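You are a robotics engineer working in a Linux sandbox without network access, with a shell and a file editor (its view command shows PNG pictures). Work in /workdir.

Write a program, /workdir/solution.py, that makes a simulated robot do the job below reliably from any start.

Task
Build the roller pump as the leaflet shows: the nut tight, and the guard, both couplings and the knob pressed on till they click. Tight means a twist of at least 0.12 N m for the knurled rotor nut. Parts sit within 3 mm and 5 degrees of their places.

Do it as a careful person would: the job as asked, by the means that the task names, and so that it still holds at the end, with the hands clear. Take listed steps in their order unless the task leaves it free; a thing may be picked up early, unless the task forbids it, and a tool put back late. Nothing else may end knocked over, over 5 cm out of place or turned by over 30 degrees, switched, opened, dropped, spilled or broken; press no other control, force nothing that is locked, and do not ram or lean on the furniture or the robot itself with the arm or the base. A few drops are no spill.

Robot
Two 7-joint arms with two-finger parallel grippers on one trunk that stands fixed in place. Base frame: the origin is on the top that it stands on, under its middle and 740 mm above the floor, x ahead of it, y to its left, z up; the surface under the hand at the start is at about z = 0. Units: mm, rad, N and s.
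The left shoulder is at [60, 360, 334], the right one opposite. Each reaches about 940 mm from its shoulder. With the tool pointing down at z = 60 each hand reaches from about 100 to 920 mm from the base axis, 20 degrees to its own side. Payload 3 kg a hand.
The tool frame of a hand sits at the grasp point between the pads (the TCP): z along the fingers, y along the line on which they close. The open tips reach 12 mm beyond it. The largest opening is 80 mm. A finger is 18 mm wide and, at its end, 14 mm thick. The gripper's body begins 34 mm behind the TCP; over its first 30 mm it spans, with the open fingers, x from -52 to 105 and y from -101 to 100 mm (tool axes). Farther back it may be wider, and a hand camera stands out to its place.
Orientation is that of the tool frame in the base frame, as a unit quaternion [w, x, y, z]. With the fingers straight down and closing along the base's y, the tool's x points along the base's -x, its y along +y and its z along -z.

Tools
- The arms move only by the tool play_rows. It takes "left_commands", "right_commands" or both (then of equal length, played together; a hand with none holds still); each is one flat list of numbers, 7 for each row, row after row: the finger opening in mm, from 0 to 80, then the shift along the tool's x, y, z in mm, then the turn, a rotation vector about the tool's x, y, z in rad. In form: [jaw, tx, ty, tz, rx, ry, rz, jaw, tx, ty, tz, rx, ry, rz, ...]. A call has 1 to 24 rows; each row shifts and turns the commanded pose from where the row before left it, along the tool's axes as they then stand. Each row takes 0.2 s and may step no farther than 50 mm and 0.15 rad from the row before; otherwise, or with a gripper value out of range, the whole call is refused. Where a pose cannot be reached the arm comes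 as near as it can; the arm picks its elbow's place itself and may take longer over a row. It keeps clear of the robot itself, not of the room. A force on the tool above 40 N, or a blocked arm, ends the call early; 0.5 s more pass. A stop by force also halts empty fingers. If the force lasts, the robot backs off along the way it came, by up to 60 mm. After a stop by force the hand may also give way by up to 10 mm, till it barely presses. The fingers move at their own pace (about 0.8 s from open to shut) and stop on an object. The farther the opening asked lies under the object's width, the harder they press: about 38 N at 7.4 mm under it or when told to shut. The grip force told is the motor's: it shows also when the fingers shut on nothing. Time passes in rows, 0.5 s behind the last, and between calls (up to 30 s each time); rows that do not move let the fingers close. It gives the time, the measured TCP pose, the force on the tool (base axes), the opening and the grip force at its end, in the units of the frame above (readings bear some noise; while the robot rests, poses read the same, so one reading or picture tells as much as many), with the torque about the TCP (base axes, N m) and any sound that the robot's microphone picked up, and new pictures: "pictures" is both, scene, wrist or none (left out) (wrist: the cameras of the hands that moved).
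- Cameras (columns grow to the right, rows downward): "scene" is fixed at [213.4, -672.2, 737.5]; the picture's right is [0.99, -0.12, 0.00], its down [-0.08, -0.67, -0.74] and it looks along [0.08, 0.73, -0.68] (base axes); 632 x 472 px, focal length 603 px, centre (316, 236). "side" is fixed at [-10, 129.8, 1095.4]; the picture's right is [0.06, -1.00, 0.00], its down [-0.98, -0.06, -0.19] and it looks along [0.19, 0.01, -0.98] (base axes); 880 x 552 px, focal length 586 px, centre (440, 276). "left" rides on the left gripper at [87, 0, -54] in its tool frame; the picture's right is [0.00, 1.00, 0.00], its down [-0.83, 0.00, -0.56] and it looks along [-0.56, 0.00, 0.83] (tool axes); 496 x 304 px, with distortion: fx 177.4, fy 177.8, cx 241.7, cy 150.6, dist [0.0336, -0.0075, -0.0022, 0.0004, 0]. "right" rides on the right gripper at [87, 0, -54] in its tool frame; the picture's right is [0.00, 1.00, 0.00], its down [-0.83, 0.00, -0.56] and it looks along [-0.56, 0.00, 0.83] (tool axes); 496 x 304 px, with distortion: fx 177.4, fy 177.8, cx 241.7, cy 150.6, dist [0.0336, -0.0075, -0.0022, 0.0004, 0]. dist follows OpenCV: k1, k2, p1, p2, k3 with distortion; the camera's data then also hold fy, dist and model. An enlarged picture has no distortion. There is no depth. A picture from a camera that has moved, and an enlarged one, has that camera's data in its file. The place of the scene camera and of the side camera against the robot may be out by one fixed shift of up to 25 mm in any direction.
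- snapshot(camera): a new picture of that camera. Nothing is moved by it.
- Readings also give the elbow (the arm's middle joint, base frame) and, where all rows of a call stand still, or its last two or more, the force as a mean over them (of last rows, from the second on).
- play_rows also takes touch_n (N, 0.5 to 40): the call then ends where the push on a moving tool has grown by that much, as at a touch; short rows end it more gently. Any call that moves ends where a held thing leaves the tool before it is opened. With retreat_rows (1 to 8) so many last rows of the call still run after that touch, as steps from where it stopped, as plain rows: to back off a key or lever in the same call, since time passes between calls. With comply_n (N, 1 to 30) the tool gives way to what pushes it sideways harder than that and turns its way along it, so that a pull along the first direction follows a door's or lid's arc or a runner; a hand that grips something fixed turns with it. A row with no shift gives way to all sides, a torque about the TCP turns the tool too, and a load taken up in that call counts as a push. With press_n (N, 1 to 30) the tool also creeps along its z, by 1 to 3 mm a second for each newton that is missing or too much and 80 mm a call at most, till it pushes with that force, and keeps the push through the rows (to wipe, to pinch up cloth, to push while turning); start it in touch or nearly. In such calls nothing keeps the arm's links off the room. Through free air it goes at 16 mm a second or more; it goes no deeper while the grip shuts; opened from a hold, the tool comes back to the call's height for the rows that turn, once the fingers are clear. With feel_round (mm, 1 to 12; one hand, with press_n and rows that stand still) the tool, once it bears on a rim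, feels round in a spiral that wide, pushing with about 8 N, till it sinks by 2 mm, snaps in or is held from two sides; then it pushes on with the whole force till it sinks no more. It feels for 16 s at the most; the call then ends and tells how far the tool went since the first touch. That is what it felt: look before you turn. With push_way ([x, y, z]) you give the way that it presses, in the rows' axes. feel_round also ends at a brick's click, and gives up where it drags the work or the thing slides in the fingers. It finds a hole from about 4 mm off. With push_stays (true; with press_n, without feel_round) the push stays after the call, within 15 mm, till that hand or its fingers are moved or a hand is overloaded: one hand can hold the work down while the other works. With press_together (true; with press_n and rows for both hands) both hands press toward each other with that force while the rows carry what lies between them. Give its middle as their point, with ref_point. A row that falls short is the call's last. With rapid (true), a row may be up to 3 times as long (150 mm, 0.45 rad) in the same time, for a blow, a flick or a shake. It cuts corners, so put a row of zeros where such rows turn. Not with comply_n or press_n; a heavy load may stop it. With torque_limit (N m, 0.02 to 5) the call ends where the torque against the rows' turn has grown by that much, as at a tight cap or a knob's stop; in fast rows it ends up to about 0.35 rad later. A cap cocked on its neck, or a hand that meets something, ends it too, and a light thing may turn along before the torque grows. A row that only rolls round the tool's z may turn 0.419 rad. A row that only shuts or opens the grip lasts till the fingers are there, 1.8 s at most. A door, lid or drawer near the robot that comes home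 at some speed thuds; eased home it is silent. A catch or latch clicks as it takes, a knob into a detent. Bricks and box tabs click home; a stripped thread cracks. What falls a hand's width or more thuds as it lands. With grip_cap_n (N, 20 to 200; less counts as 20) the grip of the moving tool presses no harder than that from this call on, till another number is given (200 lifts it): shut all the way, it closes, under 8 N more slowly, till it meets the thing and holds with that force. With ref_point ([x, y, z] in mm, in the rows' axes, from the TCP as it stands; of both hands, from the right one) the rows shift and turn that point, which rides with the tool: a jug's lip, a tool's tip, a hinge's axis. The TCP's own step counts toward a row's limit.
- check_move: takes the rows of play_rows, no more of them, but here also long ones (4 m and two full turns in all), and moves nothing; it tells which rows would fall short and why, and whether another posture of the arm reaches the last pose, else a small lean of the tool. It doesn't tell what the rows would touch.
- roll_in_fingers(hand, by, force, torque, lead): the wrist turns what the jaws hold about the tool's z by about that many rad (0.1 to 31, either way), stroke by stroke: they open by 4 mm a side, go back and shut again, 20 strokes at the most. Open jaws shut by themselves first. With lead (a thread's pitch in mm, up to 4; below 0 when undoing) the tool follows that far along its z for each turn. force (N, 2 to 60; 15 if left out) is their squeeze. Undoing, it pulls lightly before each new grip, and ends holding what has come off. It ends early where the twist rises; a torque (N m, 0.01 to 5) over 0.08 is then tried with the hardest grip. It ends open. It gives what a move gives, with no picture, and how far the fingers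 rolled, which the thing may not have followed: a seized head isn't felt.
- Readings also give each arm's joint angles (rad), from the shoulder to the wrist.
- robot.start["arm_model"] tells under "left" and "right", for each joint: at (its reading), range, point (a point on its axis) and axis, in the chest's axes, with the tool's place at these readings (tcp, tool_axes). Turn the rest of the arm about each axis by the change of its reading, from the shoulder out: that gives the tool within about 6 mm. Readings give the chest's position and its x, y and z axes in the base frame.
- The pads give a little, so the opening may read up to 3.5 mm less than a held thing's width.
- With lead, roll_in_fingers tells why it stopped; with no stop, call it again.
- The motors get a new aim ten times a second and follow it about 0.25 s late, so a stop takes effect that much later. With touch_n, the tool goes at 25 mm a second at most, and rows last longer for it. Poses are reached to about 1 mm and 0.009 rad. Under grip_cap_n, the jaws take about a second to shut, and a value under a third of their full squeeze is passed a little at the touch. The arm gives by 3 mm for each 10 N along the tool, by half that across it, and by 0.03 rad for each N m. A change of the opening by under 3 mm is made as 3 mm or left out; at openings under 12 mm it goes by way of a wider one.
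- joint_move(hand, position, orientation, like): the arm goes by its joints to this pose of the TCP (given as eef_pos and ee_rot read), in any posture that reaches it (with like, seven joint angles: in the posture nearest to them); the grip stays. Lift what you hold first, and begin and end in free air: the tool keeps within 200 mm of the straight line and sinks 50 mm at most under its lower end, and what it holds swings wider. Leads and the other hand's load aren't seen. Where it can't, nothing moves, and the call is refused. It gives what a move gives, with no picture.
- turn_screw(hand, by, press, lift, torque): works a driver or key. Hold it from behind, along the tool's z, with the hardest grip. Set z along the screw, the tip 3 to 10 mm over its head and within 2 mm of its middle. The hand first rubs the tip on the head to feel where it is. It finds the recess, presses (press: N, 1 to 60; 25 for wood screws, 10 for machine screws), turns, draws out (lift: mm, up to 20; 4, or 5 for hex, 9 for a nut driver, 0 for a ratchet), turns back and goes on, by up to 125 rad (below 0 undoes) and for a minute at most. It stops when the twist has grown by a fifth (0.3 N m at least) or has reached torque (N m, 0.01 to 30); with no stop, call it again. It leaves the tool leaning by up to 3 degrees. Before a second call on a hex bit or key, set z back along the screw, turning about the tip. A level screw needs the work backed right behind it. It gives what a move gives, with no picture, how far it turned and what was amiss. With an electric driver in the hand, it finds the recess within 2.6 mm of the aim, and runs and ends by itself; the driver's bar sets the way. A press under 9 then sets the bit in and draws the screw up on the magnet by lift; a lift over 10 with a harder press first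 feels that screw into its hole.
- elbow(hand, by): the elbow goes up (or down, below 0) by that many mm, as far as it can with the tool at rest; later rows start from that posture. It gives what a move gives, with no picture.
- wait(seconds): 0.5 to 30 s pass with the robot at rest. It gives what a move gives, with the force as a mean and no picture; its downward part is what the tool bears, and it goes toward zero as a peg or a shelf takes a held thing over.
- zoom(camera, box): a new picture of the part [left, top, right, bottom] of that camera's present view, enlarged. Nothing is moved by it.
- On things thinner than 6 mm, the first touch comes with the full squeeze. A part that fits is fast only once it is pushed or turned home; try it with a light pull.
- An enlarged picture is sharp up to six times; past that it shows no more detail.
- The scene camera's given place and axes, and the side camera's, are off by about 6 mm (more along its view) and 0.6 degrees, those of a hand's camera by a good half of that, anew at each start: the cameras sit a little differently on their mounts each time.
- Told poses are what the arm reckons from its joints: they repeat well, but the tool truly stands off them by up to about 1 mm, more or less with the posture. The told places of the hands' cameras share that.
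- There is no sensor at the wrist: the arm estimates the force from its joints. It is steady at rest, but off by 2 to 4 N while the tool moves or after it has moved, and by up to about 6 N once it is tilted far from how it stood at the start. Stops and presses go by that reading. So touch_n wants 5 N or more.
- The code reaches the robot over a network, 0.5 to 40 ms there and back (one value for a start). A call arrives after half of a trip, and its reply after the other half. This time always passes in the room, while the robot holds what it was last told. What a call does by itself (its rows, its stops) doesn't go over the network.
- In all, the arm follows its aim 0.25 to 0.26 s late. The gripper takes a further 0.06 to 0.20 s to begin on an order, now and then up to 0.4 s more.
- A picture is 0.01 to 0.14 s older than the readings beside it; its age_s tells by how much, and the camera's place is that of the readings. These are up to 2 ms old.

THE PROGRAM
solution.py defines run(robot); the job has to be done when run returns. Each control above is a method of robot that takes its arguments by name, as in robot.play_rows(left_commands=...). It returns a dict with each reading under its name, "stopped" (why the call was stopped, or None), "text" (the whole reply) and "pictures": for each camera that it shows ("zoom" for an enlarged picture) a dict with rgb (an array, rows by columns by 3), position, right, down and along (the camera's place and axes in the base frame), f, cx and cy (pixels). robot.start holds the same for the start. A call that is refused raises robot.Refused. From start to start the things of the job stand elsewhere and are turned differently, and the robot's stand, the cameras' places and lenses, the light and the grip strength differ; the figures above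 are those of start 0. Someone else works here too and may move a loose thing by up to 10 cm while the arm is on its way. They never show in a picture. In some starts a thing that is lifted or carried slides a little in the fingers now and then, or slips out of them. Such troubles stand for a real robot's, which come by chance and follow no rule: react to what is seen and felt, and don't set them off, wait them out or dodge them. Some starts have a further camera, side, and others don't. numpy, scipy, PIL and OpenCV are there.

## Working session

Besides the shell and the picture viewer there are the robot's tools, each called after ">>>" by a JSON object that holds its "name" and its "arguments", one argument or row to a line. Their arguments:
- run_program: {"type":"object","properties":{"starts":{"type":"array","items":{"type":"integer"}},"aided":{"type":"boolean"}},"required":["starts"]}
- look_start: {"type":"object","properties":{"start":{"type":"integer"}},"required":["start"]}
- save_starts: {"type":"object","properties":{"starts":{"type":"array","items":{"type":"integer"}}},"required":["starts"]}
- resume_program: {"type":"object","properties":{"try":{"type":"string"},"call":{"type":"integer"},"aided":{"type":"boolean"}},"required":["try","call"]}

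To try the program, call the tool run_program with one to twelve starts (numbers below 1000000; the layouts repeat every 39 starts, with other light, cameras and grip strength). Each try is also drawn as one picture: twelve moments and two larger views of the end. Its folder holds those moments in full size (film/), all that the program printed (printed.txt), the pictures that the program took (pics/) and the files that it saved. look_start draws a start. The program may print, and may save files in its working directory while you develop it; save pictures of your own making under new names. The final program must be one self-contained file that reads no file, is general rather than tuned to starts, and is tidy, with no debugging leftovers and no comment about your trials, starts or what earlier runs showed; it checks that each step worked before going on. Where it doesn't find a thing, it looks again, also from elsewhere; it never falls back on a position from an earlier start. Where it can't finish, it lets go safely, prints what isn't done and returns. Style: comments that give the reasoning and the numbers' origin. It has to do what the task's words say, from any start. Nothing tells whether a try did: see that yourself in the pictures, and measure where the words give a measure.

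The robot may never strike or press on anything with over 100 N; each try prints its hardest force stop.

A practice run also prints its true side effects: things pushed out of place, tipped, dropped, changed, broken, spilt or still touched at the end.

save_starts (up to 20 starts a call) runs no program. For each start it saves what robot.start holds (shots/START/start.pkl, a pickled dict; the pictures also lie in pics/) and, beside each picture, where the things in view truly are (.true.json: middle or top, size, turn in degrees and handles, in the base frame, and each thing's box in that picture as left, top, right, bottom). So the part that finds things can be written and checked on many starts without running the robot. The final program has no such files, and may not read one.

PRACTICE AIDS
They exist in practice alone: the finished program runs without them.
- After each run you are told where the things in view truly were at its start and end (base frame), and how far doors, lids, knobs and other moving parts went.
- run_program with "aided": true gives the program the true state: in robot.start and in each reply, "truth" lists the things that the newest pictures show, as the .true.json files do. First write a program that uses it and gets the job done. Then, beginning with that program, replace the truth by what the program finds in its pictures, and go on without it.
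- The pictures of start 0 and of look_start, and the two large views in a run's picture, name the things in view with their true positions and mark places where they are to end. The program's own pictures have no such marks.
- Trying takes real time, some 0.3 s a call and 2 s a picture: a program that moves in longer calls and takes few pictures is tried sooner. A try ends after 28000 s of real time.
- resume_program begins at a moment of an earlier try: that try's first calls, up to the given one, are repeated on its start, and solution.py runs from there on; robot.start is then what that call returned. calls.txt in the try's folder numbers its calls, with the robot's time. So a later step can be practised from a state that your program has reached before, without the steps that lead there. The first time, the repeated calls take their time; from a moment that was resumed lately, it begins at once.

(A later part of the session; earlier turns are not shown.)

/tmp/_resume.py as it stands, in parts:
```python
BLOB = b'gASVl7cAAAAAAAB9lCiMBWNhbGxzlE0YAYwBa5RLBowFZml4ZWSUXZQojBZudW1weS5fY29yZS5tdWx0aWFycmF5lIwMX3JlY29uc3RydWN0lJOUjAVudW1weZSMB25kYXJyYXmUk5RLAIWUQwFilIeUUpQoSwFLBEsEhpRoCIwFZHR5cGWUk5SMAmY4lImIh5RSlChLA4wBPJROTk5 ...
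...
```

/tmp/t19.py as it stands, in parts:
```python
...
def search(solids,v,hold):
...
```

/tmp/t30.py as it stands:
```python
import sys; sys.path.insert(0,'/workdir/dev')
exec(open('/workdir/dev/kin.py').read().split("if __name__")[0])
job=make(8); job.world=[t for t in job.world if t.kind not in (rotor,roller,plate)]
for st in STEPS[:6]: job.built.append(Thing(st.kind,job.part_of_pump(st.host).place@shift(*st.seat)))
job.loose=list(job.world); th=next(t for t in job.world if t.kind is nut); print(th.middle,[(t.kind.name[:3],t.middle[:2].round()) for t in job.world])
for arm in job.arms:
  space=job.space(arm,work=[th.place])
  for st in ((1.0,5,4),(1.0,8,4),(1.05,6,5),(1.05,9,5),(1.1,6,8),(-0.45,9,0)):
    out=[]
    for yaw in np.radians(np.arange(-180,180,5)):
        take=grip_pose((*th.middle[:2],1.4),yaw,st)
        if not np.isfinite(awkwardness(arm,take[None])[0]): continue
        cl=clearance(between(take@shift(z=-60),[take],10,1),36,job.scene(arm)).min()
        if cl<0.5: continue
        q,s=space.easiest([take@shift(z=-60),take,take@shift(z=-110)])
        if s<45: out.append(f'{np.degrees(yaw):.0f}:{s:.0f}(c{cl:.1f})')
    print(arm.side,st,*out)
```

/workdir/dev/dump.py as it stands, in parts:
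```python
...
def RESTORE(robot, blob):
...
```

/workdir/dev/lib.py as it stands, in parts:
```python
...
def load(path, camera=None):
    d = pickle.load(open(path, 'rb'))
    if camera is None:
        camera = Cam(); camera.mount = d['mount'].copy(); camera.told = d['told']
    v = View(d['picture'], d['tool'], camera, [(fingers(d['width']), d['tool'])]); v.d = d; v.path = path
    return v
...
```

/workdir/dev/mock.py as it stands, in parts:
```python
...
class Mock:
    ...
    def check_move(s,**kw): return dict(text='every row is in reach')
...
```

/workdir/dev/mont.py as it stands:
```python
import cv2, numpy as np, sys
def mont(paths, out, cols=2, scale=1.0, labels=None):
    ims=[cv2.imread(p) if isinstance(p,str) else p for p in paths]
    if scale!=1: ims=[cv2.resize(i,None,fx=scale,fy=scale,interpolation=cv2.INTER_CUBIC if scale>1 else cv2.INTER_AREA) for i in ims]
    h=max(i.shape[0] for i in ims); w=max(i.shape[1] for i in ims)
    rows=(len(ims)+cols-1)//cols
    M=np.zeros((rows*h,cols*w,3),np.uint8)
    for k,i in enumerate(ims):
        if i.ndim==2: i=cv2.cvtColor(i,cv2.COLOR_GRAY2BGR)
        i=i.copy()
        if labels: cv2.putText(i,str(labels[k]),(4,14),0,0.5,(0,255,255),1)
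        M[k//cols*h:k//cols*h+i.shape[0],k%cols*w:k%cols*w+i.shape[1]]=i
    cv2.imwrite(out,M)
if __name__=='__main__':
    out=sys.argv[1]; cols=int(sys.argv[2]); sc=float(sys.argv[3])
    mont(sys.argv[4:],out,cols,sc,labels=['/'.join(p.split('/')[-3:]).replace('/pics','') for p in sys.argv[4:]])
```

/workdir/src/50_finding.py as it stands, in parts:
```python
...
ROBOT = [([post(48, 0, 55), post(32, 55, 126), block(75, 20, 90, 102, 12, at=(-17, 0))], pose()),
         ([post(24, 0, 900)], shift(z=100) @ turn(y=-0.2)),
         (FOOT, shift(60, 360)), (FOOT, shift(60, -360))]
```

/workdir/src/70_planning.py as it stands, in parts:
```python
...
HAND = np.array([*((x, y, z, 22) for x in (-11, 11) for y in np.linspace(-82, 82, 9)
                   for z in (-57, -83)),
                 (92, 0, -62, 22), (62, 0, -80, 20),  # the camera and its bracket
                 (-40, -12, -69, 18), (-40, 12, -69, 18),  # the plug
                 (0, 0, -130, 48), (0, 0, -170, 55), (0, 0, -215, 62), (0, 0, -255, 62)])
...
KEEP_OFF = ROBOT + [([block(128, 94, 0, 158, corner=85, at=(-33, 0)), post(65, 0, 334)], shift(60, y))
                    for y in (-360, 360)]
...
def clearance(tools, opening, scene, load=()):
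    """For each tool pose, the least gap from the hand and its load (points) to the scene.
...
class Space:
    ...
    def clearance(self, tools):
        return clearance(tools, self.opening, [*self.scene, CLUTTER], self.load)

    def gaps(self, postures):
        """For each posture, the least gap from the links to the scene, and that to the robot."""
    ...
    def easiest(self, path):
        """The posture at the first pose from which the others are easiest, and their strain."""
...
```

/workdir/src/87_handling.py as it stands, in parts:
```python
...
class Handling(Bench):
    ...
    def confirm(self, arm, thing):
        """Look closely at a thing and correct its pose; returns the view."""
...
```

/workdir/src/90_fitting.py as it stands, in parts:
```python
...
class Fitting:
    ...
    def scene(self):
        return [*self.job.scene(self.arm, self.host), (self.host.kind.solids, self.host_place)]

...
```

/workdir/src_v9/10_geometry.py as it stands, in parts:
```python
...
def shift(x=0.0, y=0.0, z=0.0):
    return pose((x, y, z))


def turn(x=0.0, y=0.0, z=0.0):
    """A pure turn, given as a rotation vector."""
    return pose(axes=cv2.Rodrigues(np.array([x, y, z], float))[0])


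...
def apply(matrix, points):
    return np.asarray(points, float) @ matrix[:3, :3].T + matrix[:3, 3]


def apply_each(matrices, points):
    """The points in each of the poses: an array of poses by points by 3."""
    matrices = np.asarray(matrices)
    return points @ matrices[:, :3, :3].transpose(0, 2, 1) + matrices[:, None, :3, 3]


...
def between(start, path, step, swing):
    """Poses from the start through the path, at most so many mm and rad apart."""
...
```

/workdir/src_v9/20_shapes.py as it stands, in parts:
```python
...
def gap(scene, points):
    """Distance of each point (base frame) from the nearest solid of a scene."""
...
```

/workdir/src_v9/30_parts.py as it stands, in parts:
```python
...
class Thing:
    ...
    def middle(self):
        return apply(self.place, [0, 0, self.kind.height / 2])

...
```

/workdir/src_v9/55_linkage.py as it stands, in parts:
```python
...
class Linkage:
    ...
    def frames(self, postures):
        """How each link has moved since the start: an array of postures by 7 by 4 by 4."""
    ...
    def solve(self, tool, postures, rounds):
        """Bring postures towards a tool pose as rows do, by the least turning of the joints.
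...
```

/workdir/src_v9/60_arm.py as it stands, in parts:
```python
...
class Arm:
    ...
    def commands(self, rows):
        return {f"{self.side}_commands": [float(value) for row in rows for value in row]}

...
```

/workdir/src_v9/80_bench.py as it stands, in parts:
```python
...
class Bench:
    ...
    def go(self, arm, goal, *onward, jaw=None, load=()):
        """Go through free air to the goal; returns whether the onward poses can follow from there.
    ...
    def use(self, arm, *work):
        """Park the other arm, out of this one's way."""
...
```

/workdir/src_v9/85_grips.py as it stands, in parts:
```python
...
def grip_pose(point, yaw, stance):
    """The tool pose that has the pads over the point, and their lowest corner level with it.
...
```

```bash
cd /workdir && export OMP_NUM_THREADS=1 && cat dev/lib.py | head -40; cat > /tmp/t40.py <<'EOF'
exec(open('/workdir/dev/lib.py').read())
import glob
from mock import Mock
m=Mock(0); L={h[0]:Linkage(m.start,h) for h in ('left','right')}
print(L['r'].limits)
def sv(l,q):
    fr=l.frames(q[None]); T=fr[:,6]@l.tool
    axes=(fr[...,:3,:3]@l.axes[...,None])[...,0]
    pts=(fr[...,:3,:3]@l.points[...,None])[...,0]+fr[...,:3,3]
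    J=np.dstack([np.cross(axes,T[:,None,:3,3]-pts),300*axes])[0]
    u,s,v=np.linalg.svd(J.T)
    C=J.T@J   # compliance with equal joint stiffness
    K=np.linalg.inv(C)
    return s[-1], 1/np.sqrt(K[2,2])
rows=[]
for d in sorted(glob.glob('runs/05[01]_*')+glob.glob('runs/049_*')):
    for line in open(d+'/trace.txt'):
        mm=re.search(r'^(\d+) (\w+) ([lr]) \d+ \[[^]]*\] \[([^]]*)\] F \[([^]]*)\].* q \[([^]]*)\](.*)',line)
        if not mm: continue
        p=np.array(mm[4].split(','),float); q=np.array(mm[6].split(),float)
        if p[2]<135:
            rows.append((d,int(mm[1]),mm[2],p,q,*sv(L[mm[3]],q),'limit' in mm[7] or 'passed' in mm[7]))
S=np.array([r[5] for r in rows]); print(np.percentile(S,[0,1,5,10,25,50,75]))
Z=np.array([r[6] for r in rows]); print(np.percentile(Z,[0,1,5,10,25,50,75]))
for r in rows:
    if r[7] or r[2]=='roll': print(r[0][5:],r[1],r[2],r[3].round(),r[4],round(r[5]),round(r[6]),r[7])
EOF
python3 /tmp/t40.py | cut -c1-150
```

```text
"""Loads the program's own code for offline use, plus helpers."""
import sys, glob, pickle, json, os, time, subprocess
import numpy as np, cv2
np.set_printoptions(precision=2, suppress=True, linewidth=200)
sys.path.insert(0, '/workdir/dev')
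from mont import mont
_src = ''
import re
for _f in sorted(glob.glob('/workdir/src/*.py')):
    _t = ''
    for _l in open(_f):
        if '#DEV' in _l:
            _c, _r = _l.split('#DEV', 1)
            _l = re.match(r' *', _c).group() + (_r.strip() or 'pass') + '\n'
        _t += _l
    exec(compile(_t, _f, 'exec'))
class Cam: pass
def load(path, camera=None):
    d = pickle.load(open(path, 'rb'))
    if camera is None:
        camera = Cam(); camera.mount = d['mount'].copy(); camera.told = d['told']
    v = View(d['picture'], d['tool'], camera, [(fingers(d['width']), d['tool'])]); v.d = d; v.path = path
    return v
def loadrun(run, tag=None, side=None):
    out = []
    for p in sorted(glob.glob(f'/workdir/runs/{run}/v*.pkl')):
        v = load(p)
        if (tag is None or tag in v.d['tag']) and side in (None, v.d['side']): out.append(v)
    return out
def truth(start):
    things = {}
    for p in glob.glob(f'/workdir/shots/{start % 39}/pics/*.true.json'):
        for th in json.load(open(p))['things']: things[(th['name'], tuple(th['centre']))] = th
    return list(things.values())
def bgr(v): return v.rgb[:, :, ::-1].copy()
def draw(v, solids, place, im=None, scene=(), colour=(0, 255, 0), scale=1):
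    if im is None:
        im = bgr(v)
        if scale != 1: im = cv2.resize(im, None, fx=scale, fy=scale, interpolation=cv2.INTER_CUBIC)
    P, _ = v.edges(solids, place, scene)
[[-2.86 -1.73 -2.86  0.1  -2.86 -0.58 -3.65]
 [ 2.86  1.73  2.86  3.04  2.86  3.12  2.08]]
[  9.15  22.31  34.26  43.08  63.91  94.09 121.65]
[ 10.85  27.68  42.16  57.72  99.2  184.61 265.17]
049_start56 344 roll [225.  22. 103.] [ 0.71  0.12  0.43  2.67 -0.14  0.38  1.72] 73 137 False
049_start56 345 roll [225.  22.  99.] [ 0.78  0.13  0.36  2.67 -0.12  0.36  1.7 ] 73 150 False
049_start56 346 roll [225.  22.  98.] [ 0.35  0.17  0.75  2.66 -0.34  0.38 -1.23] 60 83 False
049_start61 299 roll [275.  72. 103.] [ 0.82  0.25  0.26  2.46 -0.13  0.45  1.65] 98 231 False
049_start61 300 roll [274.  72. 101.] [ 0.92  0.25  0.17  2.46 -0.1   0.43  1.81] 96 250 False
049_start61 301 roll [275.  72. 100.] [ 0.34  0.34  0.71  2.44 -0.47  0.49 -1.16] 94 143 False
049_start63 387 roll [226. -28. 102.] [ 0.69  0.01  0.42  2.81 -0.02  0.32  1.73] 60 117 False
049_start63 388 roll [225. -28. 100.] [ 0.61  0.02  0.49  2.82 -0.03  0.3   1.75] 54 97 False
049_start63 389 roll [226. -28.  99.] [ 0.47  0.03  0.62  2.81 -0.04  0.31 -1.82] 50 80 False
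050_start41 306 roll [ 275. -128.  103.] [ 0.12  0.65  1.    2.23 -0.88  0.72 -3.4 ] 132 199 False
050_start41 307 roll [ 275. -128.  104.] [ 0.22  0.55  0.89  2.26 -0.77  0.63 -2.22] 121 183 False
050_start43 326 roll [275.  73. 103.] [ 0.82  0.25  0.28  2.45 -0.17  0.46  1.67] 98 225 False
050_start43 327 roll [274.  73.  98.] [ 0.9   0.26  0.19  2.45 -0.08  0.44  1.78] 98 252 False
050_start43 328 roll [275.  73.  98.] [ 0.44  0.32  0.61  2.44 -0.39  0.48 -0.58] 95 156 False
050_start44 333 roll [ 275. -128.  106.] [ 0.04  0.74  1.1   2.21 -0.96  0.81 -3.37] 137 216 False
050_start44 334 roll [ 275. -127.  104.] [ 0.05  0.73  1.09  2.21 -0.97  0.81 -3.37] 137 215 False
050_start44 335 roll [ 274. -128.  104.] [ 0.18  0.6   0.95  2.23 -0.8   0.71 -2.43] 133 196 False
050_start54 372 roll [226. -29. 108.] [-0.29 -0.06  1.44  2.8   0.19  0.38 -0.79] 16 19 True
050_start54 373 roll [225. -28. 109.] [-0.09 -0.03  1.22  2.8   0.14  0.38  2.07] 26 33 False
050_start54 374 roll [226. -28. 108.] [ 0.36 -0.01  0.76  2.8   0.06  0.37  1.95] 52 80 False
050_start54 375 roll [225. -28. 106.] [ 0.48  0.    0.63  2.79  0.03  0.38 -1.94] 61 99 False
050_start62 324 roll [275. -28. 103.] [-0.33  0.64  1.26  2.51 -1.07  0.7  -3.36] 114 140 False
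050_start62 325 roll [274. -28. 101.] [-0.17  0.43  1.11  2.55 -0.84  0.52 -2.34] 84 102 False
050_start70 367 roll [275.  21. 104.] [ 0.67  0.16  0.36  2.6  -0.16  0.41  1.62] 82 168 False
050_start70 368 roll [276.  21. 101.] [ 0.78  0.16  0.26  2.6  -0.1   0.4   1.77] 84 197 False
050_start70 369 roll [275.  21. 100.] [ 0.24  0.23  0.75  2.59 -0.39  0.42 -1.47] 71 100 False
050_start71 308 roll [275. -28. 104.] [ 0.66  0.06  0.32  2.74 -0.09  0.34  1.68] 68 145 False
050_start71 309 roll [275. -28. 102.] [ 0.64  0.07  0.34  2.73 -0.1   0.35  1.68] 69 143 False
050_start71 310 roll [275. -28. 100.] [ 0.34  0.09  0.63  2.73 -0.18  0.35 -1.67] 57 87 False
050_start72 365 roll [275.  72. 106.] [-0.82  0.82  1.49  2.74 -1.28  0.85 -3.2 ] 115 136 False
050_start72 366 roll [275.  72. 105.] [-0.81  0.83  1.48  2.74 -1.28  0.86 -3.21] 116 137 False
050_start72 367 roll [275.  72. 105.] [-0.78  0.34  1.51  2.8  -0.84  0.46 -0.68] 53 60 False
050_start72 419 play [276.  71. 102.] [-0.41 -0.05  1.39  2.85  0.17  0.3  -1.02] 15 17 True
050_start73 362 roll [275. -28. 104.] [ 0.71  0.06  0.28  2.74 -0.08  0.35  1.67] 70 157 False
050_start73 363 roll [274. -28. 100.] [ 0.65  0.08  0.33  2.73 -0.1   0.36  1.7 ] 71 146 False
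050_start73 364 roll [275. -28.  99.] [ 0.3   0.1   0.66  2.73 -0.22  0.35 -1.83] 55 81 False
050_start75 284 roll [275. -27. 105.] [-0.29  0.56  1.23  2.52 -0.97  0.65 -3.44] 104 126 False
050_start75 285 roll [275. -28. 104.] [-0.29  0.58  1.23  2.52 -1.01  0.66 -3.42] 106 129 False
050_start75 286 roll [275. -28. 103.] [-0.16  0.42  1.11  2.54 -0.8   0.54 -2.43] 85 103 False
050_start85 303 roll [274. -27. 106.] [ 0.48  0.06  0.5   2.73 -0.12  0.36  1.72] 64 112 False
050_start85 304 roll [274. -27. 101.] [ 0.6   0.08  0.38  2.73 -0.1   0.36  1.72] 69 136 False
050_start85 305 roll [274. -27. 102.] [ 0.38  0.08  0.59  2.73 -0.17  0.36 -1.04] 60 94 False
051_start54 386 roll [225. -30. 104.] [-0.24  0.    1.35  2.82  0.01  0.32 -0.07] 13 15 True
051_start54 388 roll [225. -28. 104.] [-0.23  0.02  1.32  2.82 -0.06  0.33 -1.41] 14 16 True
051_start54 390 roll [224. -30. 103.] [ 0.06  0.01  1.04  2.82 -0.04  0.32  0.18] 29 37 True
051_start54 392 roll [225. -28. 101.] [ 0.1   0.03  0.99  2.81 -0.07  0.32 -0.22] 32 41 True
051_start54 394 roll [226. -29. 101.] [0.48 0.02 0.62 2.82 0.01 0.31 1.65] 51 82 False
051_start54 396 roll [225. -28. 100.] [ 0.46  0.02  0.64  2.82 -0.03  0.31 -1.92] 49 76 False
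051_start58 392 roll [224.  22. 100.] [ 0.68  0.12  0.45  2.68 -0.16  0.34  1.74] 66 123 False
051_start58 394 roll [224.  23. 100.] [ 0.78  0.12  0.36  2.67 -0.11  0.35  1.71] 71 150 False
051_start58 396 roll [225.  22. 101.] [ 0.34  0.16  0.77  2.67 -0.29  0.36 -1.4 ] 56 79 False
051_start58 458 play [225.  21. 102.] [-0.35  0.19  1.34  2.78 -0.54  0.37 -0.34] 32 36 True
051_start58 552 play [380. 183.  13.] [ 0.26  0.37  0.09  2.73 -0.64  0.06  1.52] 47 104 True
051_start58 553 play [381. 182.  12.] [ 0.28  0.37  0.09  2.72 -0.65  0.06  1.53] 47 104 True
```

```bash
cd /workdir && awk '$1>=544 && $1<=556' runs/051_start58/trace.txt | cut -c1-200; echo; awk '$1>=450 && $1<=462' runs/051_start58/trace.txt | cut -c1-200; sed -n 1,40p runs/051_start54/log.txt | cut -c1-200 | grep -v "#"; cat /tmp/t31.py
```

```text
544 play l 4 [-0.16  0.01 12.3 ] [407.5, 90.1, 13.5] F [-0.9, 0.8, 0.1] w 42.8 42.9 q [ 0.16  0.48  0.36  2.49 -0.75  0.25  0.7 ] 
546 play l 1 [0. 0. 0.] [407.4, 90.1, 13.4] F [-0.82, 0.93, 0.04] w 29.5 0.0 q [ 0.16  0.48  0.36  2.49 -0.75  0.25  0.7 ] 
547 play l 3 [  0.   0. -60.] [407.3, 90.2, 73.0] F [-0.9, 0.2, -0.1] w 29.5 0.0 q [-0.02  0.31  0.59  2.56 -0.51  0.36  0.52] 
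549 play l 9 [30.63 86.15  0.38] [380.9, 181.6, 73.7] F [0.7, -1.2, -0.9] w 29.5 0.0 q [ 0.02  0.13  0.42  2.81 -0.26  0.22  1.23] 
550 play l 13 [-0.34 -0.27 48.47] [381.5, 181.7, 25.4] F [0.2, 0.9, -0.1] w 29.5 0.0 q [ 0.21  0.32  0.16  2.74 -0.61  0.1   1.49] 
551 play l 9 [ 0.13 -0.05 13.17] [381.1, 182.1, 13.5] F [-0.2, 0.9, 3.3] w 29.5 0.0 q [ 0.27  0.37  0.09  2.73 -0.65  0.06  1.53] 
552 play l 1 [0. 0. 0.] [380.2, 183.1, 12.9] F [-0.94, 1.26, 5.07] w 39.2 34.9 q [ 0.26  0.37  0.09  2.73 -0.64  0.06  1.52] stop 1 (left hand): the force on the tool passed its limit at 40 N (the rea
553 play l 1 [0. 0. 0.] [380.9, 181.7, 12.2] F [-0.2, 1.25, 4.15] w 34.6 34.9 q [ 0.28  0.37  0.09  2.72 -0.65  0.06  1.53] stop 1 (left hand): the force on the tool passed its limit at 40 N (the read
554 play l 3 [ -0.14  -0.04 -35.  ] [381.2, 181.7, 47.9] F [0.2, 0.4, -0.5] w 34.6 34.9 q [ 0.09  0.24  0.3   2.78 -0.49  0.15  1.4 ] 
555 play l 4 [  0.  -0. -30.] [380.6, 182.0, 77.6] F [0.59, 0.65, -0.75] w 60.8 60.9 q [-0.05  0.11  0.49  2.82 -0.26  0.23  1.22] 

451 play l 4 [-0.93  0.2  12.26] [225.5, 22.1, 112.3] F [0.4, 0.8, 1.4] w 34.6 0.0 q [-0.55  0.22  1.54  2.78 -0.56  0.41 -0.33] 
453 play l 2 [-0.23  0.23  3.8 ] [225.6, 22.5, 108.4] F [0.3, -0.5, 0.6] w 34.6 0.0 q [-0.48  0.2   1.48  2.78 -0.52  0.39 -0.35] 
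454 play l 5 [-0.64  0.24  6.7 ] [225.8, 21.0, 103.1] F [-0.3, 0.5, 0.0] w 34.6 0.0 q [-0.37  0.19  1.36  2.77 -0.53  0.37 -0.34] stop 5 (left hand): touch
455 play l 4 [ 0. -0.  1.] [226.0, 21.2, 103.0] F [-1.42, 0.26, 4.97] w 34.6 0.0 q [-0.37  0.19  1.36  2.78 -0.53  0.37 -0.34] 
456 play l 4 [ 0. -0.  1.] [225.8, 20.7, 102.9] F [0.38, 4.36, 11.54] w 34.6 0.0 q [-0.36  0.19  1.36  2.77 -0.53  0.37 -0.34] 
457 play l 4 [ 0. -0.  1.] [226.0, 20.5, 102.8] F [-3.34, 6.98, 18.7] w 34.6 0.0 q [-0.36  0.19  1.35  2.77 -0.53  0.37 -0.34] 
458 play l 4 [ 0. -0.  1.] [225.3, 21.2, 102.0] F [-2.29, 9.18, 22.11] w 34.6 0.0 q [-0.35  0.19  1.34  2.78 -0.54  0.37 -0.34] heard: snap | stop 3 (left hand): the force on the tool passed its limit
459 play l 1 [ 0.  -0.   0.5] [225.3, 21.2, 102.0] F [-0.1, 0.9, -0.1] w 34.6 0.0 q [-0.35  0.19  1.34  2.78 -0.54  0.37 -0.34] 
460 play l 1 [0. 0. 0.] [225.3, 21.2, 102.0] F [0.23, 0.83, -0.4] w 40.3 40.0 q [-0.35  0.19  1.34  2.78 -0.54  0.37 -0.34] 
461 play l 3 [ -0.1    0.01 -35.  ] [226.0, 21.1, 137.1] F [-0.6, 0.3, -0.9] w 40.3 40.0 q [-0.86  0.27  1.86  2.78 -0.55  0.5  -0.33] 
462 play l 4 [  0.   0. -30.] [225.2, 21.5, 167.0] F [-0.17, 0.09, -0.59] w 66.2 66.0 q [-0.99  0.4   2.    2.76 -0.63  0.65 -0.27] 
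[5s v0]    go left [410. 230. 420.] 0.02 rows
[17s v5]    go right [ 410. -230.  420.] 0.02 rows
[27s v10]    swing right 0.00 0.00 2
[34s v10]    go left [220.67 -47.9  158.48] 0.54 rows
[39s v11]    go left [ 292.4  -100.15  122.67] 0.02 rows
[42s v12]    go left [228.97 -38.1  158.48] 0.18 rows
[46s v13]    go left [ 169.22 -103.7   122.67] 5.52 rows
[48s v14]    go left [237.81 -47.41 158.48] 0.07 rows
[52s v15]    go left [195.07  -1.84 143.7 ] 1.69 ('swing', array([ 1.88, -0.13, -0.84,  2.85, -1.03,  0.15, -2.03]))
[53s v15]    swing left 60.75 76.30 6
[66s v16] calibrated left 6 first [-4.2   3.29  0.15 -3.31 -1.18  7.47] mount [-3.   -1.59  7.35] [-0.11 -0.09 -0.17] base [225.1  -28.38  46.22] -89.89 [0.86, 0.96, 0.86, 0.97, 0.89, 0.96]
[66s v16]    swing left 76.25 0.00 5
exec(open('/tmp/t30.py').read().split("for arm in job.arms")[0])
for arm in job.arms:
  space=job.space(arm,work=[th.place])
  for t,c in ((1.0,3),(1.1,3),(1.15,0),(1.15,3),(1.15,6)):
    out=[]; st=(t,c+9*(np.sin(t)-np.cos(t)),0)
    for yaw in np.radians(np.arange(-180,180,7.5)):
        take=grip_pose((*th.middle[:2],14),yaw,st)
        if not np.isfinite(awkwardness(arm,take[None])[0]): continue
        cl=clearance([take],0,job.scene(arm,th)).min()
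        if cl<0.5: continue
        away=apply(turn(z=yaw),(60,0,0))
        q,s=space.easiest([take@shift(z=-60),shift(z=8)@take,take,shift(*away)@take,shift(*away+30*UP)@take])
        if s<45: out.append(f'{np.degrees(yaw):.0f}:{s:.0f}(c{cl:.1f})')
    print(arm.side,t,c,*out)
```

```bash
cd /workdir && export OMP_NUM_THREADS=1 && cat /tmp/t30.py | head -12; cat > /tmp/t41.py <<'EOF'
exec(open('/tmp/t30.py').read().split("for arm in job.arms")[0])
rng=np.random.default_rng(1)
print(th.middle)
cands=[]
for t in (-0.7,-0.62,-0.55,-0.5,-0.45,-0.4,0.9,0.95,1.0,1.05,1.1,1.15):
  for roll in (-0.2,0,0.2):
   for up in (0,3,6,8,12.6):
    for back in (0,3,6):
      yaws=np.radians(np.arange(-180,180,5))
      T=np.array([grip_pose((*th.middle[:2],1.4),y,(t,back,up))@turn(z=roll) for y in yaws])
      cl=clearance(T,36 if up<12 else 0,job.scene(job.arms[0],th))
      ko=(gap(KEEP_OFF,apply_each(T,HAND[:,:3]))-HAND[:,3]).min(1)
      ok=(cl>-1)&(ko>3)
      if ok.any() and roll==0: print(t,up,back,'yaws',np.degrees(yaws[ok]).round().astype(int).tolist(),'table',cl[ok].max().round(1),'ko',ko[ok].max().round(1))
      cands+=[(t,roll,up,back,y,TT) for y,TT in zip(yaws[ok],T[ok])]
print(len(cands)); pickle.dump(cands,open('/tmp/c41.pkl','wb'))
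EOF
python3 /tmp/t41.py | cut -c1-170
```

```text
import sys; sys.path.insert(0,'/workdir/dev')
exec(open('/workdir/dev/kin.py').read().split("if __name__")[0])
job=make(8); job.world=[t for t in job.world if t.kind not in (rotor,roller,plate)]
for st in STEPS[:6]: job.built.append(Thing(st.kind,job.part_of_pump(st.host).place@shift(*st.seat)))
job.loose=list(job.world); th=next(t for t in job.world if t.kind is nut); print(th.middle,[(t.kind.name[:3],t.middle[:2].round()) for t in job.world])
for arm in job.arms:
  space=job.space(arm,work=[th.place])
  for st in ((1.0,5,4),(1.0,8,4),(1.05,6,5),(1.05,9,5),(1.1,6,8),(-0.45,9,0)):
    out=[]
    for yaw in np.radians(np.arange(-180,180,5)):
        take=grip_pose((*th.middle[:2],1.4),yaw,st)
        if not np.isfinite(awkwardness(arm,take[None])[0]): continue
[ 11. 256.   7.] [('cas', array([ 305., -204.])), ('nut', array([ 11., 256.])), ('gua', array([ 202., -531.])), ('inl', array([ 319., -388.])), ('out', array([304.,  71.]
[ 11. 256.   7.]
-0.62 8 3 yaws [85, 90, 95] table -0.6 ko 4.3
-0.62 8 6 yaws [75, 80, 85, 90, 95, 100] table -0.6 ko 7.3
-0.62 12.6 3 yaws [85, 90, 95] table 4.0 ko 4.3
-0.62 12.6 6 yaws [75, 80, 85, 90, 95, 100] table 4.0 ko 7.3
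1.05 3 6 yaws [-65] table -0.2 ko 3.1
1.05 6 6 yaws [-65] table 2.8 ko 3.1
1.05 8 6 yaws [-65] table 4.8 ko 3.1
1.05 12.6 6 yaws [-70, -65] table 9.4 ko 3.6
1.1 8 3 yaws [-125, -65] table 0.5 ko 5.4
1.1 8 6 yaws [-125, -65] table 0.5 ko 8.1
1.1 12.6 3 yaws [-125, -65] table 5.1 ko 5.4
1.1 12.6 6 yaws [-125, -65] table 5.1 ko 8.1
1.15 12.6 0 yaws [-125, -65] table 0.8 ko 5.0
1.15 12.6 3 yaws [-65] table 0.8 ko 5.8
1.15 12.6 6 yaws [-130, -65, -60] table 0.8 ko 5.8
85
```

```bash
cd /workdir && export OMP_NUM_THREADS=1 && cat > /tmp/t42.py <<'EOF'
exec(open('/tmp/t30.py').read().split("for arm in job.arms")[0])
rng=np.random.default_rng(1)
cands=pickle.load(open('/tmp/c41.pkl','rb'))
for arm in job.arms:
  space=job.space(arm,work=[th.place]); L=arm.linkage
  for t,roll,up,back,y,T in cands:
    if roll or back<6 or up<6 or (t<0 and round(np.degrees(y))%10==0): continue
    q=rng.uniform(*L.limits,size=(300,7)); q[:,3]=rng.uniform(1.5,3,300)
    q,miss=L.solve(T,q,30); q=q[miss<1]
    if not len(q): print(arm.side,t,up,back,round(np.degrees(y)),'no ik'); continue
    room,body=space.gaps(q); k=np.minimum(room,body).argmax()
    print(arm.side,t,up,back,round(np.degrees(y)),len(q),'room',room[k].round(),'body',body[k].round(1),q[k], 'easiest', space.easiest([T])[1].round(1))
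EOF
python3 /tmp/t42.py | cut -c1-170
```

```text
[ 11. 256.   7.] [('cas', array([ 305., -204.])), ('nut', array([ 11., 256.])), ('gua', array([ 202., -531.])), ('inl', array([ 319., -388.])), ('out', array([304.,  71.]
left -0.62 8 6 75 50 room 110.0 body -14.9 [-0.32  1.73  1.02  2.96 -1.64  2.03 -2.17] easiest 54.5
left -0.62 8 6 85 46 room 131.0 body 6.2 [ 0.12 -0.42  2.13  3.03  1.    0.8  -3.65] easiest 54.6
left -0.62 8 6 95 47 room 59.0 body -0.9 [ 1.85  0.67 -0.22  2.6  -2.7  -0.55 -0.3 ] easiest 55.3
left -0.62 12.6 6 75 28 room 110.0 body -18.3 [-0.32  1.73  1.03  2.97 -1.62  2.03 -2.16] easiest 57.4
left -0.62 12.6 6 85 42 room 109.0 body -18.8 [-0.43  1.73  1.01  2.98 -1.62  2.   -2.1 ] easiest 57.5
left -0.62 12.6 6 95 41 room 64.0 body 1.3 [ 1.88  0.66 -0.25  2.61 -2.68 -0.56 -0.33] easiest 58.3
left 1.05 6 6 -65 146 room 73.0 body 3.1 [ 2.86 -1.34 -2.21  2.77 -1.07  1.49  1.11] easiest 8.1
left 1.05 8 6 -65 136 room 111.0 body 3.1 [ 0.56  0.57  0.67  2.87 -0.2   0.89  0.43] easiest 8.1
left 1.05 12.6 6 -70 131 room 111.0 body 3.6 [-1.21 -0.4   2.86  2.84  0.53  1.02 -0.16] easiest 7.8
left 1.05 12.6 6 -65 144 room 80.0 body 3.1 [ 2.86 -1.32 -2.19  2.78 -1.04  1.48  1.1 ] easiest 8.1
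left 1.1 8 6 -125 177 room 99.0 body 6.4 [-0.67 -0.47  2.86  2.76  0.11  1.04 -0.15] easiest 6.5
left 1.1 8 6 -65 154 room 110.0 body 8.1 [-1.99 -0.45 -2.86  2.84  0.22  0.94  0.1 ] easiest 5.7
left 1.1 12.6 6 -125 161 room 112.0 body 6.5 [-1.69 -0.51 -2.64  2.75 -0.4   1.12  0.28] easiest 6.5
left 1.1 12.6 6 -65 145 room 71.0 body 8.2 [ 2.86 -1.36 -2.2   2.75 -1.02  1.54  1.11] easiest 5.7
left 1.15 12.6 6 -130 165 room 96.0 body 4.8 [-0.62 -0.49  2.86  2.74  0.07  1.09 -0.15] easiest 7.2
left 1.15 12.6 6 -65 143 room 62.0 body 6.0 [ 2.86 -1.41 -2.21  2.71 -1.01  1.59  1.12] easiest 6.7
left 1.15 12.6 6 -60 145 room 107.0 body 3.3 [-2.06 -0.47 -2.86  2.82  0.25  0.99  0.1 ] easiest 7.9
right -0.62 8 6 75 127 room 73.0 body 3.7 [-0.29 -1.32  2.12  2.01  2.09  0.45 -0.81] easiest 10.5
right -0.62 8 6 85 149 room 95.0 body 6.2 [-1.97 -0.76 -2.74  1.96 -2.23  0.27  2.08] easiest 9.6
right -0.62 8 6 95 135 room 131.0 body 6.2 [ 1.46  0.74  0.13  1.82 -2.77  0.03 -3.65] easiest 9.8
right -0.62 12.6 6 75 129 room 87.0 body 3.7 [ 2.65  1.07 -0.82  1.96  2.08  0.21 -1.05] easiest 10.4
right -0.62 12.6 6 85 155 room 99.0 body 6.2 [ 1.18  0.74  0.39  1.96 -2.22  0.26  2.08] easiest 9.5
right -0.62 12.6 6 95 136 room 136.0 body 6.2 [ 1.47  0.73  0.12  1.82 -2.76  0.03 -3.65] easiest 9.8
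right 1.05 6 6 -65 81 room 28.0 body 3.2 [-2.61 -1.23 -2.17  1.95  2.86  0.3  -0.97] easiest 80.3
right 1.05 8 6 -65 80 room 31.0 body 3.2 [-2.61 -1.22 -2.17  1.95  2.86  0.3  -0.97] easiest 77.8
right 1.05 12.6 6 -70 71 room 122.0 body 3.6 [-1.84 -0.69 -2.86  2.09  2.72  0.63 -0.01] easiest 369.1
right 1.05 12.6 6 -65 62 room 81.0 body 3.1 [-2.42 -0.98 -2.32  2.    2.68  0.39 -0.51] easiest 72.4
right 1.1 8 6 -125 156 room 41.0 body 6.2 [-0.28 -1.59  2.01  1.65 -2.86 -0.21  1.45] easiest 47.0
right 1.1 8 6 -65 62 room 76.0 body 8.1 [ 0.75  0.96  0.78  2.03  2.61  0.48 -0.43] easiest 449.1
right 1.1 12.6 6 -125 141 room 47.0 body 6.2 [ 2.86  1.58 -1.13  1.66 -2.86 -0.21  1.44] easiest 47.2
right 1.1 12.6 6 -65 69 room 12.0 body 8.3 [ 0.44  1.33  1.03  1.96  2.86  0.3  -1.1 ] easiest 324.2
right 1.15 12.6 6 -130 156 room 28.0 body 4.7 [ 2.85  1.68 -1.18  1.55 -2.86 -0.35  1.56] easiest 55.5
right 1.15 12.6 6 -65 66 room 94.0 body 5.8 [ 0.96  0.81  0.57  2.09  2.55  0.66 -0.18] easiest 1742.6
right 1.15 12.6 6 -60 91 room 102.0 body 3.3 [-1.31 -0.71  2.86  2.15  2.52  0.98  0.36] easiest 640.8
```

```bash
cd /workdir && export OMP_NUM_THREADS=1 && cat > /tmp/t43.py <<'EOF'
exec(open('/tmp/t30.py').read().split("for arm in job.arms")[0])
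arm=job.arms[0]; space=job.space(arm,work=[th.place])
def overlap(t,back,up):
    c=9*(np.sin(t)-np.cos(t))-back   # lowest corner, beyond the centre
    return 14-1.4-up-(c/np.tan(t) if c>0 else -c*np.tan(t))
for t in (1.04,1.06,1.08,1.1,1.12):
  for back in (1,2,3,4,5):
    up=next(u for u in np.arange(0,14,0.5) if clearance([grip_pose((300,0,1.4),0,(t,back,u))],36,[])[0]>1.05)
    yaws=np.radians(np.arange(-180,180,2.5))
    T=np.array([grip_pose((*th.middle[:2],1.4),y,(t,back,up)) for y in yaws])
    ko=(gap(KEEP_OFF,apply_each(T,HAND[:,:3]))-HAND[:,3]).min(1)
    print(t,back,up,'overlap',overlap(t,back,up).round(1),*[f'{np.degrees(y):.1f}:{k:.1f}' for y,k in zip(yaws,ko) if k>2.5])
for yaw in (-125,-65):
  T=grip_pose((*th.middle[:2],1.4),np.radians(yaw),(1.1,3,9))
  for name,path in dict(up=[shift(z=d)@T for d in (0,12,35,60)],along=[T@shift(z=-d) for d in (0,12,35,60,80)]).items():
    print(yaw,name,(gap(KEEP_OFF,apply_each(path,HAND[:,:3]))-HAND[:,3]).min(1),space.easiest(path)[1].round(1))
EOF
python3 /tmp/t43.py | cut -c1-170; grep -n "#" runs/043*/log.txt | head -0; ls runs | tail -30 | tr '\n' ' '
```

```text
[ 11. 256.   7.] [('cas', array([ 305., -204.])), ('nut', array([ 11., 256.])), ('gua', array([ 202., -531.])), ('inl', array([ 319., -388.])), ('out', array([304.,  71.]
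1.04 1 3.5 overlap 7.8
1.04 2 3.5 overlap 8.4
1.04 3 3.5 overlap 9.0
1.04 4 3.5 overlap 7.7
1.04 5 3.5 overlap 6.0
1.06 1 5.5 overlap 5.7
1.06 2 5.5 overlap 6.3
1.06 3 5.5 overlap 6.8
1.06 4 5.5 overlap 6.1 -67.5:2.5
1.06 5 5.5 overlap 4.3 -67.5:3.5 -65.0:3.2 -62.5:2.8
1.08 1 7.0 overlap 4.2
1.08 2 7.0 overlap 4.7 -67.5:2.7
1.08 3 7.0 overlap 5.2 -67.5:3.5 -65.0:3.4
1.08 4 7.0 overlap 5.0 -125.0:2.7 -67.5:3.3 -65.0:4.3 -62.5:2.7
1.08 5 7.0 overlap 3.2 -127.5:3.0 -125.0:3.5 -67.5:3.2 -65.0:5.2 -62.5:3.7
1.1 1 9.0 overlap 2.1 -65.0:3.6
1.1 2 9.0 overlap 2.6 -125.0:2.9 -65.0:4.5
1.1 3 9.0 overlap 3.1 -127.5:3.2 -125.0:3.7 -65.0:5.4
1.1 4 9.0 overlap 3.5 -127.5:4.0 -125.0:4.5 -65.0:6.3 -62.5:3.4
1.1 5 9.0 overlap 1.5 -127.5:4.8 -125.0:5.4 -65.0:7.2 -62.5:4.4
1.12 1 10.5 overlap 0.6 -125.0:3.9 -65.0:5.0
1.12 2 10.5 overlap 1.0 -127.5:3.2 -125.0:4.7 -65.0:6.0
1.12 3 10.5 overlap 1.5 -127.5:4.2 -125.0:5.5 -65.0:7.0 -62.5:3.2
1.12 4 10.5 overlap 2.0 -127.5:5.2 -125.0:5.7 -65.0:8.0 -62.5:4.1
1.12 5 10.5 overlap 0.4 -130.0:2.6 -127.5:6.2 -125.0:5.5 -65.0:8.1 -62.5:5.1
-125 up [3.73 3.73 5.97 6.94] 7.6
-125 along [ 3.73  9.15  8.32 10.75 15.32] 7.6
-65 up [5.4  5.4  6.25 6.25] 6.9
-65 along [ 5.4  10.03  9.26 15.52 16.26] 7.0
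046_start25 047_start55 047_start64 048_start49 048_start52 048_start56 048_start60 048_start61 048_start63 048_start65 048_start66 048_start67 048_start68 049_start56 049_start61 049_start63 050_start41 050_start43 050_start44 050_start54 050_start58 050_start62 050_start70 050_start71 050_start72 050_start73 050_start75 050_start85 051_start54 051_start58 
```

```bash
cd /workdir && export OMP_NUM_THREADS=1 && cat > /tmp/t44.py <<'EOF'
exec(open('/tmp/t43.py').read().split("for t in (1.04")[0])
for aside in (-24,24):
 for t,back in ((0.85,0),(0.85,3),(1.0,0),(1.0,3),(1.04,3),(1.06,3),(1.08,3),(-0.45,0),(-0.55,0)):
    up=next(u for u in np.arange(0,14,0.5) if clearance([grip_pose((300,0,1.4),0,(t,back,u))],80,[])[0]>1.05)
    yaws=np.radians(np.arange(-180,180,2.5))
    T=np.array([grip_pose((*th.middle[:2],1.4),y,(t,back,up))@shift(y=aside) for y in yaws])
    ko=(gap(KEEP_OFF,apply_each(T,HAND[:,:3]))-HAND[:,3]).min(1); cl=clearance(T,80,ROBOT)
    print(aside,t,back,up,'overlap',overlap(t,back,up).round(1),'max',ko.max().round(1),*[f'{np.degrees(y):.1f}:{k:.1f}' for y,k,c in zip(yaws,ko,cl) if k>2.5])
EOF
python3 /tmp/t44.py | cut -c1-170; ls dev; cat dev/resume.py
```

```text
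[ 11. 256.   7.] [('cas', array([ 305., -204.])), ('nut', array([ 11., 256.])), ('gua', array([ 202., -531.])), ('inl', array([ 319., -388.])), ('out', array([304.,  71.]
-24 0.85 0 0.0 overlap 11.9 max -10.3
-24 0.85 3 0.0 overlap 10.1 max -7.7
-24 1.0 0 0.0 overlap 10.9 max 2.7 -65.0:2.7
-24 1.0 3 0.0 overlap 12.1 max 4.3 -65.0:3.5 -62.5:4.3
-24 1.04 3 3.5 overlap 9.0 max 4.7 -62.5:4.7 -60.0:2.7
-24 1.06 3 5.5 overlap 6.8 max 3.5 -62.5:2.6 -60.0:3.5
-24 1.08 3 7.0 overlap 5.2 max 4.2 -60.0:4.2
-24 -0.45 0 0.0 overlap 18.4 max -8.9
-24 -0.55 0 2.0 overlap 18.2 max -1.5
24 0.85 0 0.0 overlap 11.9 max -7.9
24 0.85 3 0.0 overlap 10.1 max -5.0
24 1.0 0 0.0 overlap 10.9 max 3.2 -122.5:3.2
24 1.0 3 0.0 overlap 12.1 max 4.4 -125.0:4.4
24 1.04 3 3.5 overlap 9.0 max 3.2 -127.5:3.2
24 1.06 3 5.5 overlap 6.8 max 2.5 -127.5:2.5
24 1.08 3 7.0 overlap 5.2 max 1.8
24 -0.45 0 0.0 overlap 18.4 max -10.0
24 -0.55 0 2.0 overlap 18.2 max -2.4
ba1.py
ba2.py
ba3.py
base.py
brief.sh
build.py
colstat.py
drops.py
dump.py
fitdev.py
fk.py
kin.py
layouts.py
lib.py
mk_layouts.py
mock.py
mont.py
offline.py
overview.py
probes.py
resume.py
shape.py
show.py
sub.py
t_find.py
t_hold.py
x_hard.py
x_models.py
x_models2.py
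x_nut.py
x_plans.py
x_probe.py
x_reach.py
x_survey.py
x_under.py
"""resume.py RUN STEP [extra run file]: build solution.py to go on from that step; prints the call number."""
import sys, pickle, base64, subprocess
run, k = sys.argv[1], int(sys.argv[2])
blob = open(f'/workdir/runs/{run}/state{k:02d}.pkl', 'rb').read()
open('/tmp/_resume.py', 'w').write(f'BLOB = {base64.b64encode(blob)!r}\n' + '''
def run(robot):
    job, k = RESTORE(robot, BLOB)
    try:
        for j in range(k, len(STEPS)):
            CHECKPOINT(job, j)
            job.carry_out(STEPS[j])
    except Unfinished as reason:
        print(reason)
    job.use(None)
''')
subprocess.run(['python3', '/workdir/dev/build.py', 'dev', '/tmp/_resume.py', *sys.argv[3:]])
print('try', run, 'call', pickle.loads(blob)['calls'])
```

```bash
cd /workdir && export OMP_NUM_THREADS=1 && cat > dev/x_nook.py <<'EOF'
def run(robot):
    job, k = RESTORE(robot, BLOB)
    th = next(t for t in job.loose if t.kind is nut); arm = job.arms[0]
    print('nut', th.middle, th.score)
    job.use(arm, th.place)
    for mid, yaws in ((-67, range(-85, -49, 5)), (-125, range(-140, -104, 5))):
        start = grip_pose((*th.middle[:2], 1.4), np.radians(mid), (1.0, 5, 4)) @ shift(z=-70)
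        print('go', job.go(arm, start, jaw=36), arm.joints)
        if mid == -67:
            job.confirm(arm, th); print('seen', th.middle)
        for st in ((0.93, 7, 0), (1.0, 5, 0), (1.0, 8, 0), (1.04, 5, 3.5), (1.08, 4, 7)):
            for aside in (0, -24 if mid == -67 else 24):
                out = []
                for yaw in yaws:
                    take = grip_pose((*th.middle[:2], 1.4), np.radians(yaw), st) @ shift(y=aside)
                    rows = arm.rows(between(arm.aim, [take @ shift(z=-50), take], 1000, 3), 80 if aside else 36)
                    text = arm.robot.check_move(**arm.commands(rows))['text']
                    ko = (gap(KEEP_OFF, apply(take, HAND[:, :3])) - HAND[:, 3]).min()
                    m = re.search(r'short by ([\d.]+)', text)
                    out.append(f"{yaw}:{'OK' if 'fall short' not in text else 'x' + (m[1] if m else '')}({ko:.0f})")
                print(st, aside, *out)
    print(text)
EOF
python3 dev/resume.py 041_start8 6 dev/x_nook.py
```

```text
try 041_start8 call 280
```

>>> {"name": "resume_program", "arguments": {
  "try": "041_start8",
  "call": 280
}}

```text
start 8: the program ran to its end; ended at 442 s after 183 calls; force stops 0; side effects: none; picture: runs/052_start8/film.png
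truly, at the start (base frame, mm): pump rotor middle [161.0, 52.0, 16.0], turned 14.0 degrees; nylon roller middle [254.0, 33.0, 9.0], turned -67.0 degrees; nylon roller middle [278.0, -81.0, 9.0], turned -131.0 degrees; nylon roller middle [252.0, 309.0, 9.0], turned 25.0 degrees; nylon roller middle [291.0, 181.0, 9.0], turned 92.0 degrees; rotor plate middle [361.0, 225.0, 4.0], turned 32.0 degrees; hose cassette middle [292.0, -202.0, 25.0], turned 171.0 degrees; knurled rotor nut middle [11.0, 256.0, 7.0], turned -16.0 degrees; rotor guard middle [202.0, -531.0, 12.0], turned -112.0 degrees; inlet coupling middle [321.0, -387.0, 9.0], turned 27.0 degrees; outlet coupling middle [306.0, 70.0, 9.0], turned -30.0 degrees; speed knob middle [40.0, -229.0, 9.0], turned 152.0 degrees; pump leaflet middle [521.0, -116.0, 133.0], turned -90.0 degrees
truly, at the end (base frame, mm): pump rotor middle [175.0, -78.0, 64.0], turned 91.0 degrees; nylon roller middle [192.0, -95.0, 65.0], turned -162.0 degrees; nylon roller middle [191.0, -61.0, 65.0], turned 145.0 degrees; nylon roller middle [158.0, -62.0, 65.0], turned 154.0 degrees; rotor plate middle [175.0, -79.0, 78.0], turned 1.0 degrees; hose cassette middle [292.0, -202.0, 25.0], turned 171.0 degrees; knurled rotor nut middle [11.0, 256.0, 7.0], turned -16.0 degrees; rotor guard middle [202.0, -531.0, 12.0], turned -112.0 degrees; inlet coupling middle [321.0, -387.0, 9.0], turned 27.0 degrees; outlet coupling middle [306.0, 70.0, 9.0], turned -30.0 degrees; speed knob middle [40.0, -229.0, 9.0], turned 152.0 degrees; thumb nut middle [260.0, 405.0, 9.0], turned 90.0 degrees; thumb nut middle [260.0, 470.0, 9.0], turned 90.0 degrees; filtered sample flask middle [190.0, -855.0, 9.0], turned -95.0 degrees; pond sample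 flask middle [90.0, -855.0, 9.0], turned -86.0 degrees
) -75:OK(-7) -70:OK(-3) -65:x4.0(-3) -60:x12.0(-3) -55:x32.0(-11) -50:x39.0(-19)
(1.0, 5, 0) -24 -85:x19.0(-49) -80:x10.0(-37) -75:OK(-25) -70:OK(-11) -65:OK(3) -60:x7.0(3) -55:x16.0(-3) -50:x25.0(-10)
(1.0, 8, 0) 0 -85:x5.0(-34) -80:OK(-22) -75:OK(-7) -70:OK(0) -65:OK(-0) -60:x9.0(-1) -55:x19.0(-8) -50:x35.0(-16)
(1.0, 8, 0) -24 -85:x18.0(-52) -80:x10.0(-39) -75:OK(-25) -70:OK(-11) -65:OK(2) -60:x4.0(6) -55:x12.0(-1) -50:x21.0(-7)
(1.04, 5, 3.5) 0 -85:x6.0(-38) -80:OK(-27) -75:OK(-10) -70:OK(1) -65:x4.0(1) -60:x26.0(-2) -55:x32.0(-10) -50:x37.0(-18)
(1.04, 5, 3.5) -24 -85:x19.0(-54) -80:x11.0(-41) -75:OK(-30) -70:OK(-14) -65:OK(-2) -60:x6.0(5) -55:x15.0(-2) -50:x24.0(-8)
(1.08, 4, 7) 0 -85:x6.0(-44) -80:OK(-31) -75:OK(-16) -70:x17.0(-4) -65:x24.0(4) -60:x27.0(-1) -55:x33.0(-9) -50:x37.0(-17)
(1.08, 4, 7) -24 -85:x19.0(-58) -80:x11.0(-45) -75:OK(-34) -70:OK(-17) -65:OK(-7) -60:x6.0(5) -55:x14.0(-1) -50:x23.0(-8)
go True [ 2.06  0.3   0.06  2.7  -0.08  1.14  0.01]
(0.93, 7, 0) 0 -140:x41.0(-18) -135:x35.0(-10) -130:x24.0(-9) -125:x4.0(-9) -120:OK(-9) -115:OK(-8) -110:x3.0(-13) -105:x10.0(-28)
(0.93, 7, 0) 24 -140:x19.0(-13) -135:x11.0(-6) -130:OK(-0) -125:OK(5) -120:OK(-2) -115:x6.0(-19) -110:x16.0(-33) -105:x24.0(-42)
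(1.0, 5, 0) 0 -140:x41.0(-17) -135:x36.0(-9) -130:x13.0(-4) -125:OK(-4) -120:OK(-3) -115:OK(-3) -110:OK(-15) -105:x9.0(-32)
(1.0, 5, 0) 24 -140:x18.0(-12) -135:x10.0(-5) -130:OK(1) -125:OK(5) -120:OK(-2) -115:x5.0(-20) -110:x16.0(-36) -105:x24.0(-49)
(1.0, 8, 0) 0 -140:x38.0(-14) -135:x31.0(-6) -130:x6.0(-2) -125:OK(-1) -120:OK(-1) -115:OK(-1) -110:OK(-16) -105:x10.0(-33)
(1.0, 8, 0) 24 -140:x14.0(-9) -135:x6.0(-3) -130:OK(3) -125:OK(4) -120:OK(-3) -115:x5.0(-20) -110:x16.0(-38) -105:x24.0(-51)
(1.04, 5, 3.5) 0 -140:x40.0(-15) -135:x35.0(-8) -130:x30.0(-1) -125:x25.0(-0) -120:OK(0) -115:OK(-7) -110:OK(-16) -105:x9.0(-34)
(1.04, 5, 3.5) 24 -140:x15.0(-10) -135:x8.0(-4) -130:OK(2) -125:OK(-1) -120:OK(-9) -115:x5.0(-20) -110:x16.0(-38) -105:x24.0(-53)
(1.08, 4, 7) 0 -140:x40.0(-15) -135:x35.0(-7) -130:x31.0(0) -125:x26.0(3) -120:x23.0(-4) -115:OK(-14) -110:OK(-18) -105:x9.0(-35)
(1.08, 4, 7) 24 -140:x15.0(-10) -135:x8.0(-3) -130:OK(3) -125:OK(-7) -120:OK(-15) -115:x8.0(-20) -110:x17.0(-39) -105:x24.0(-55)
left hand would fall short: row 1, 2 (row 1: the arm would meet the robot's body; short by 24.0 mm and 0.175 rad; no clear posture reaches the last pose from here; it does with the tool turned by [0.157, -0.14, -0.157] rad about the base axes)
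```

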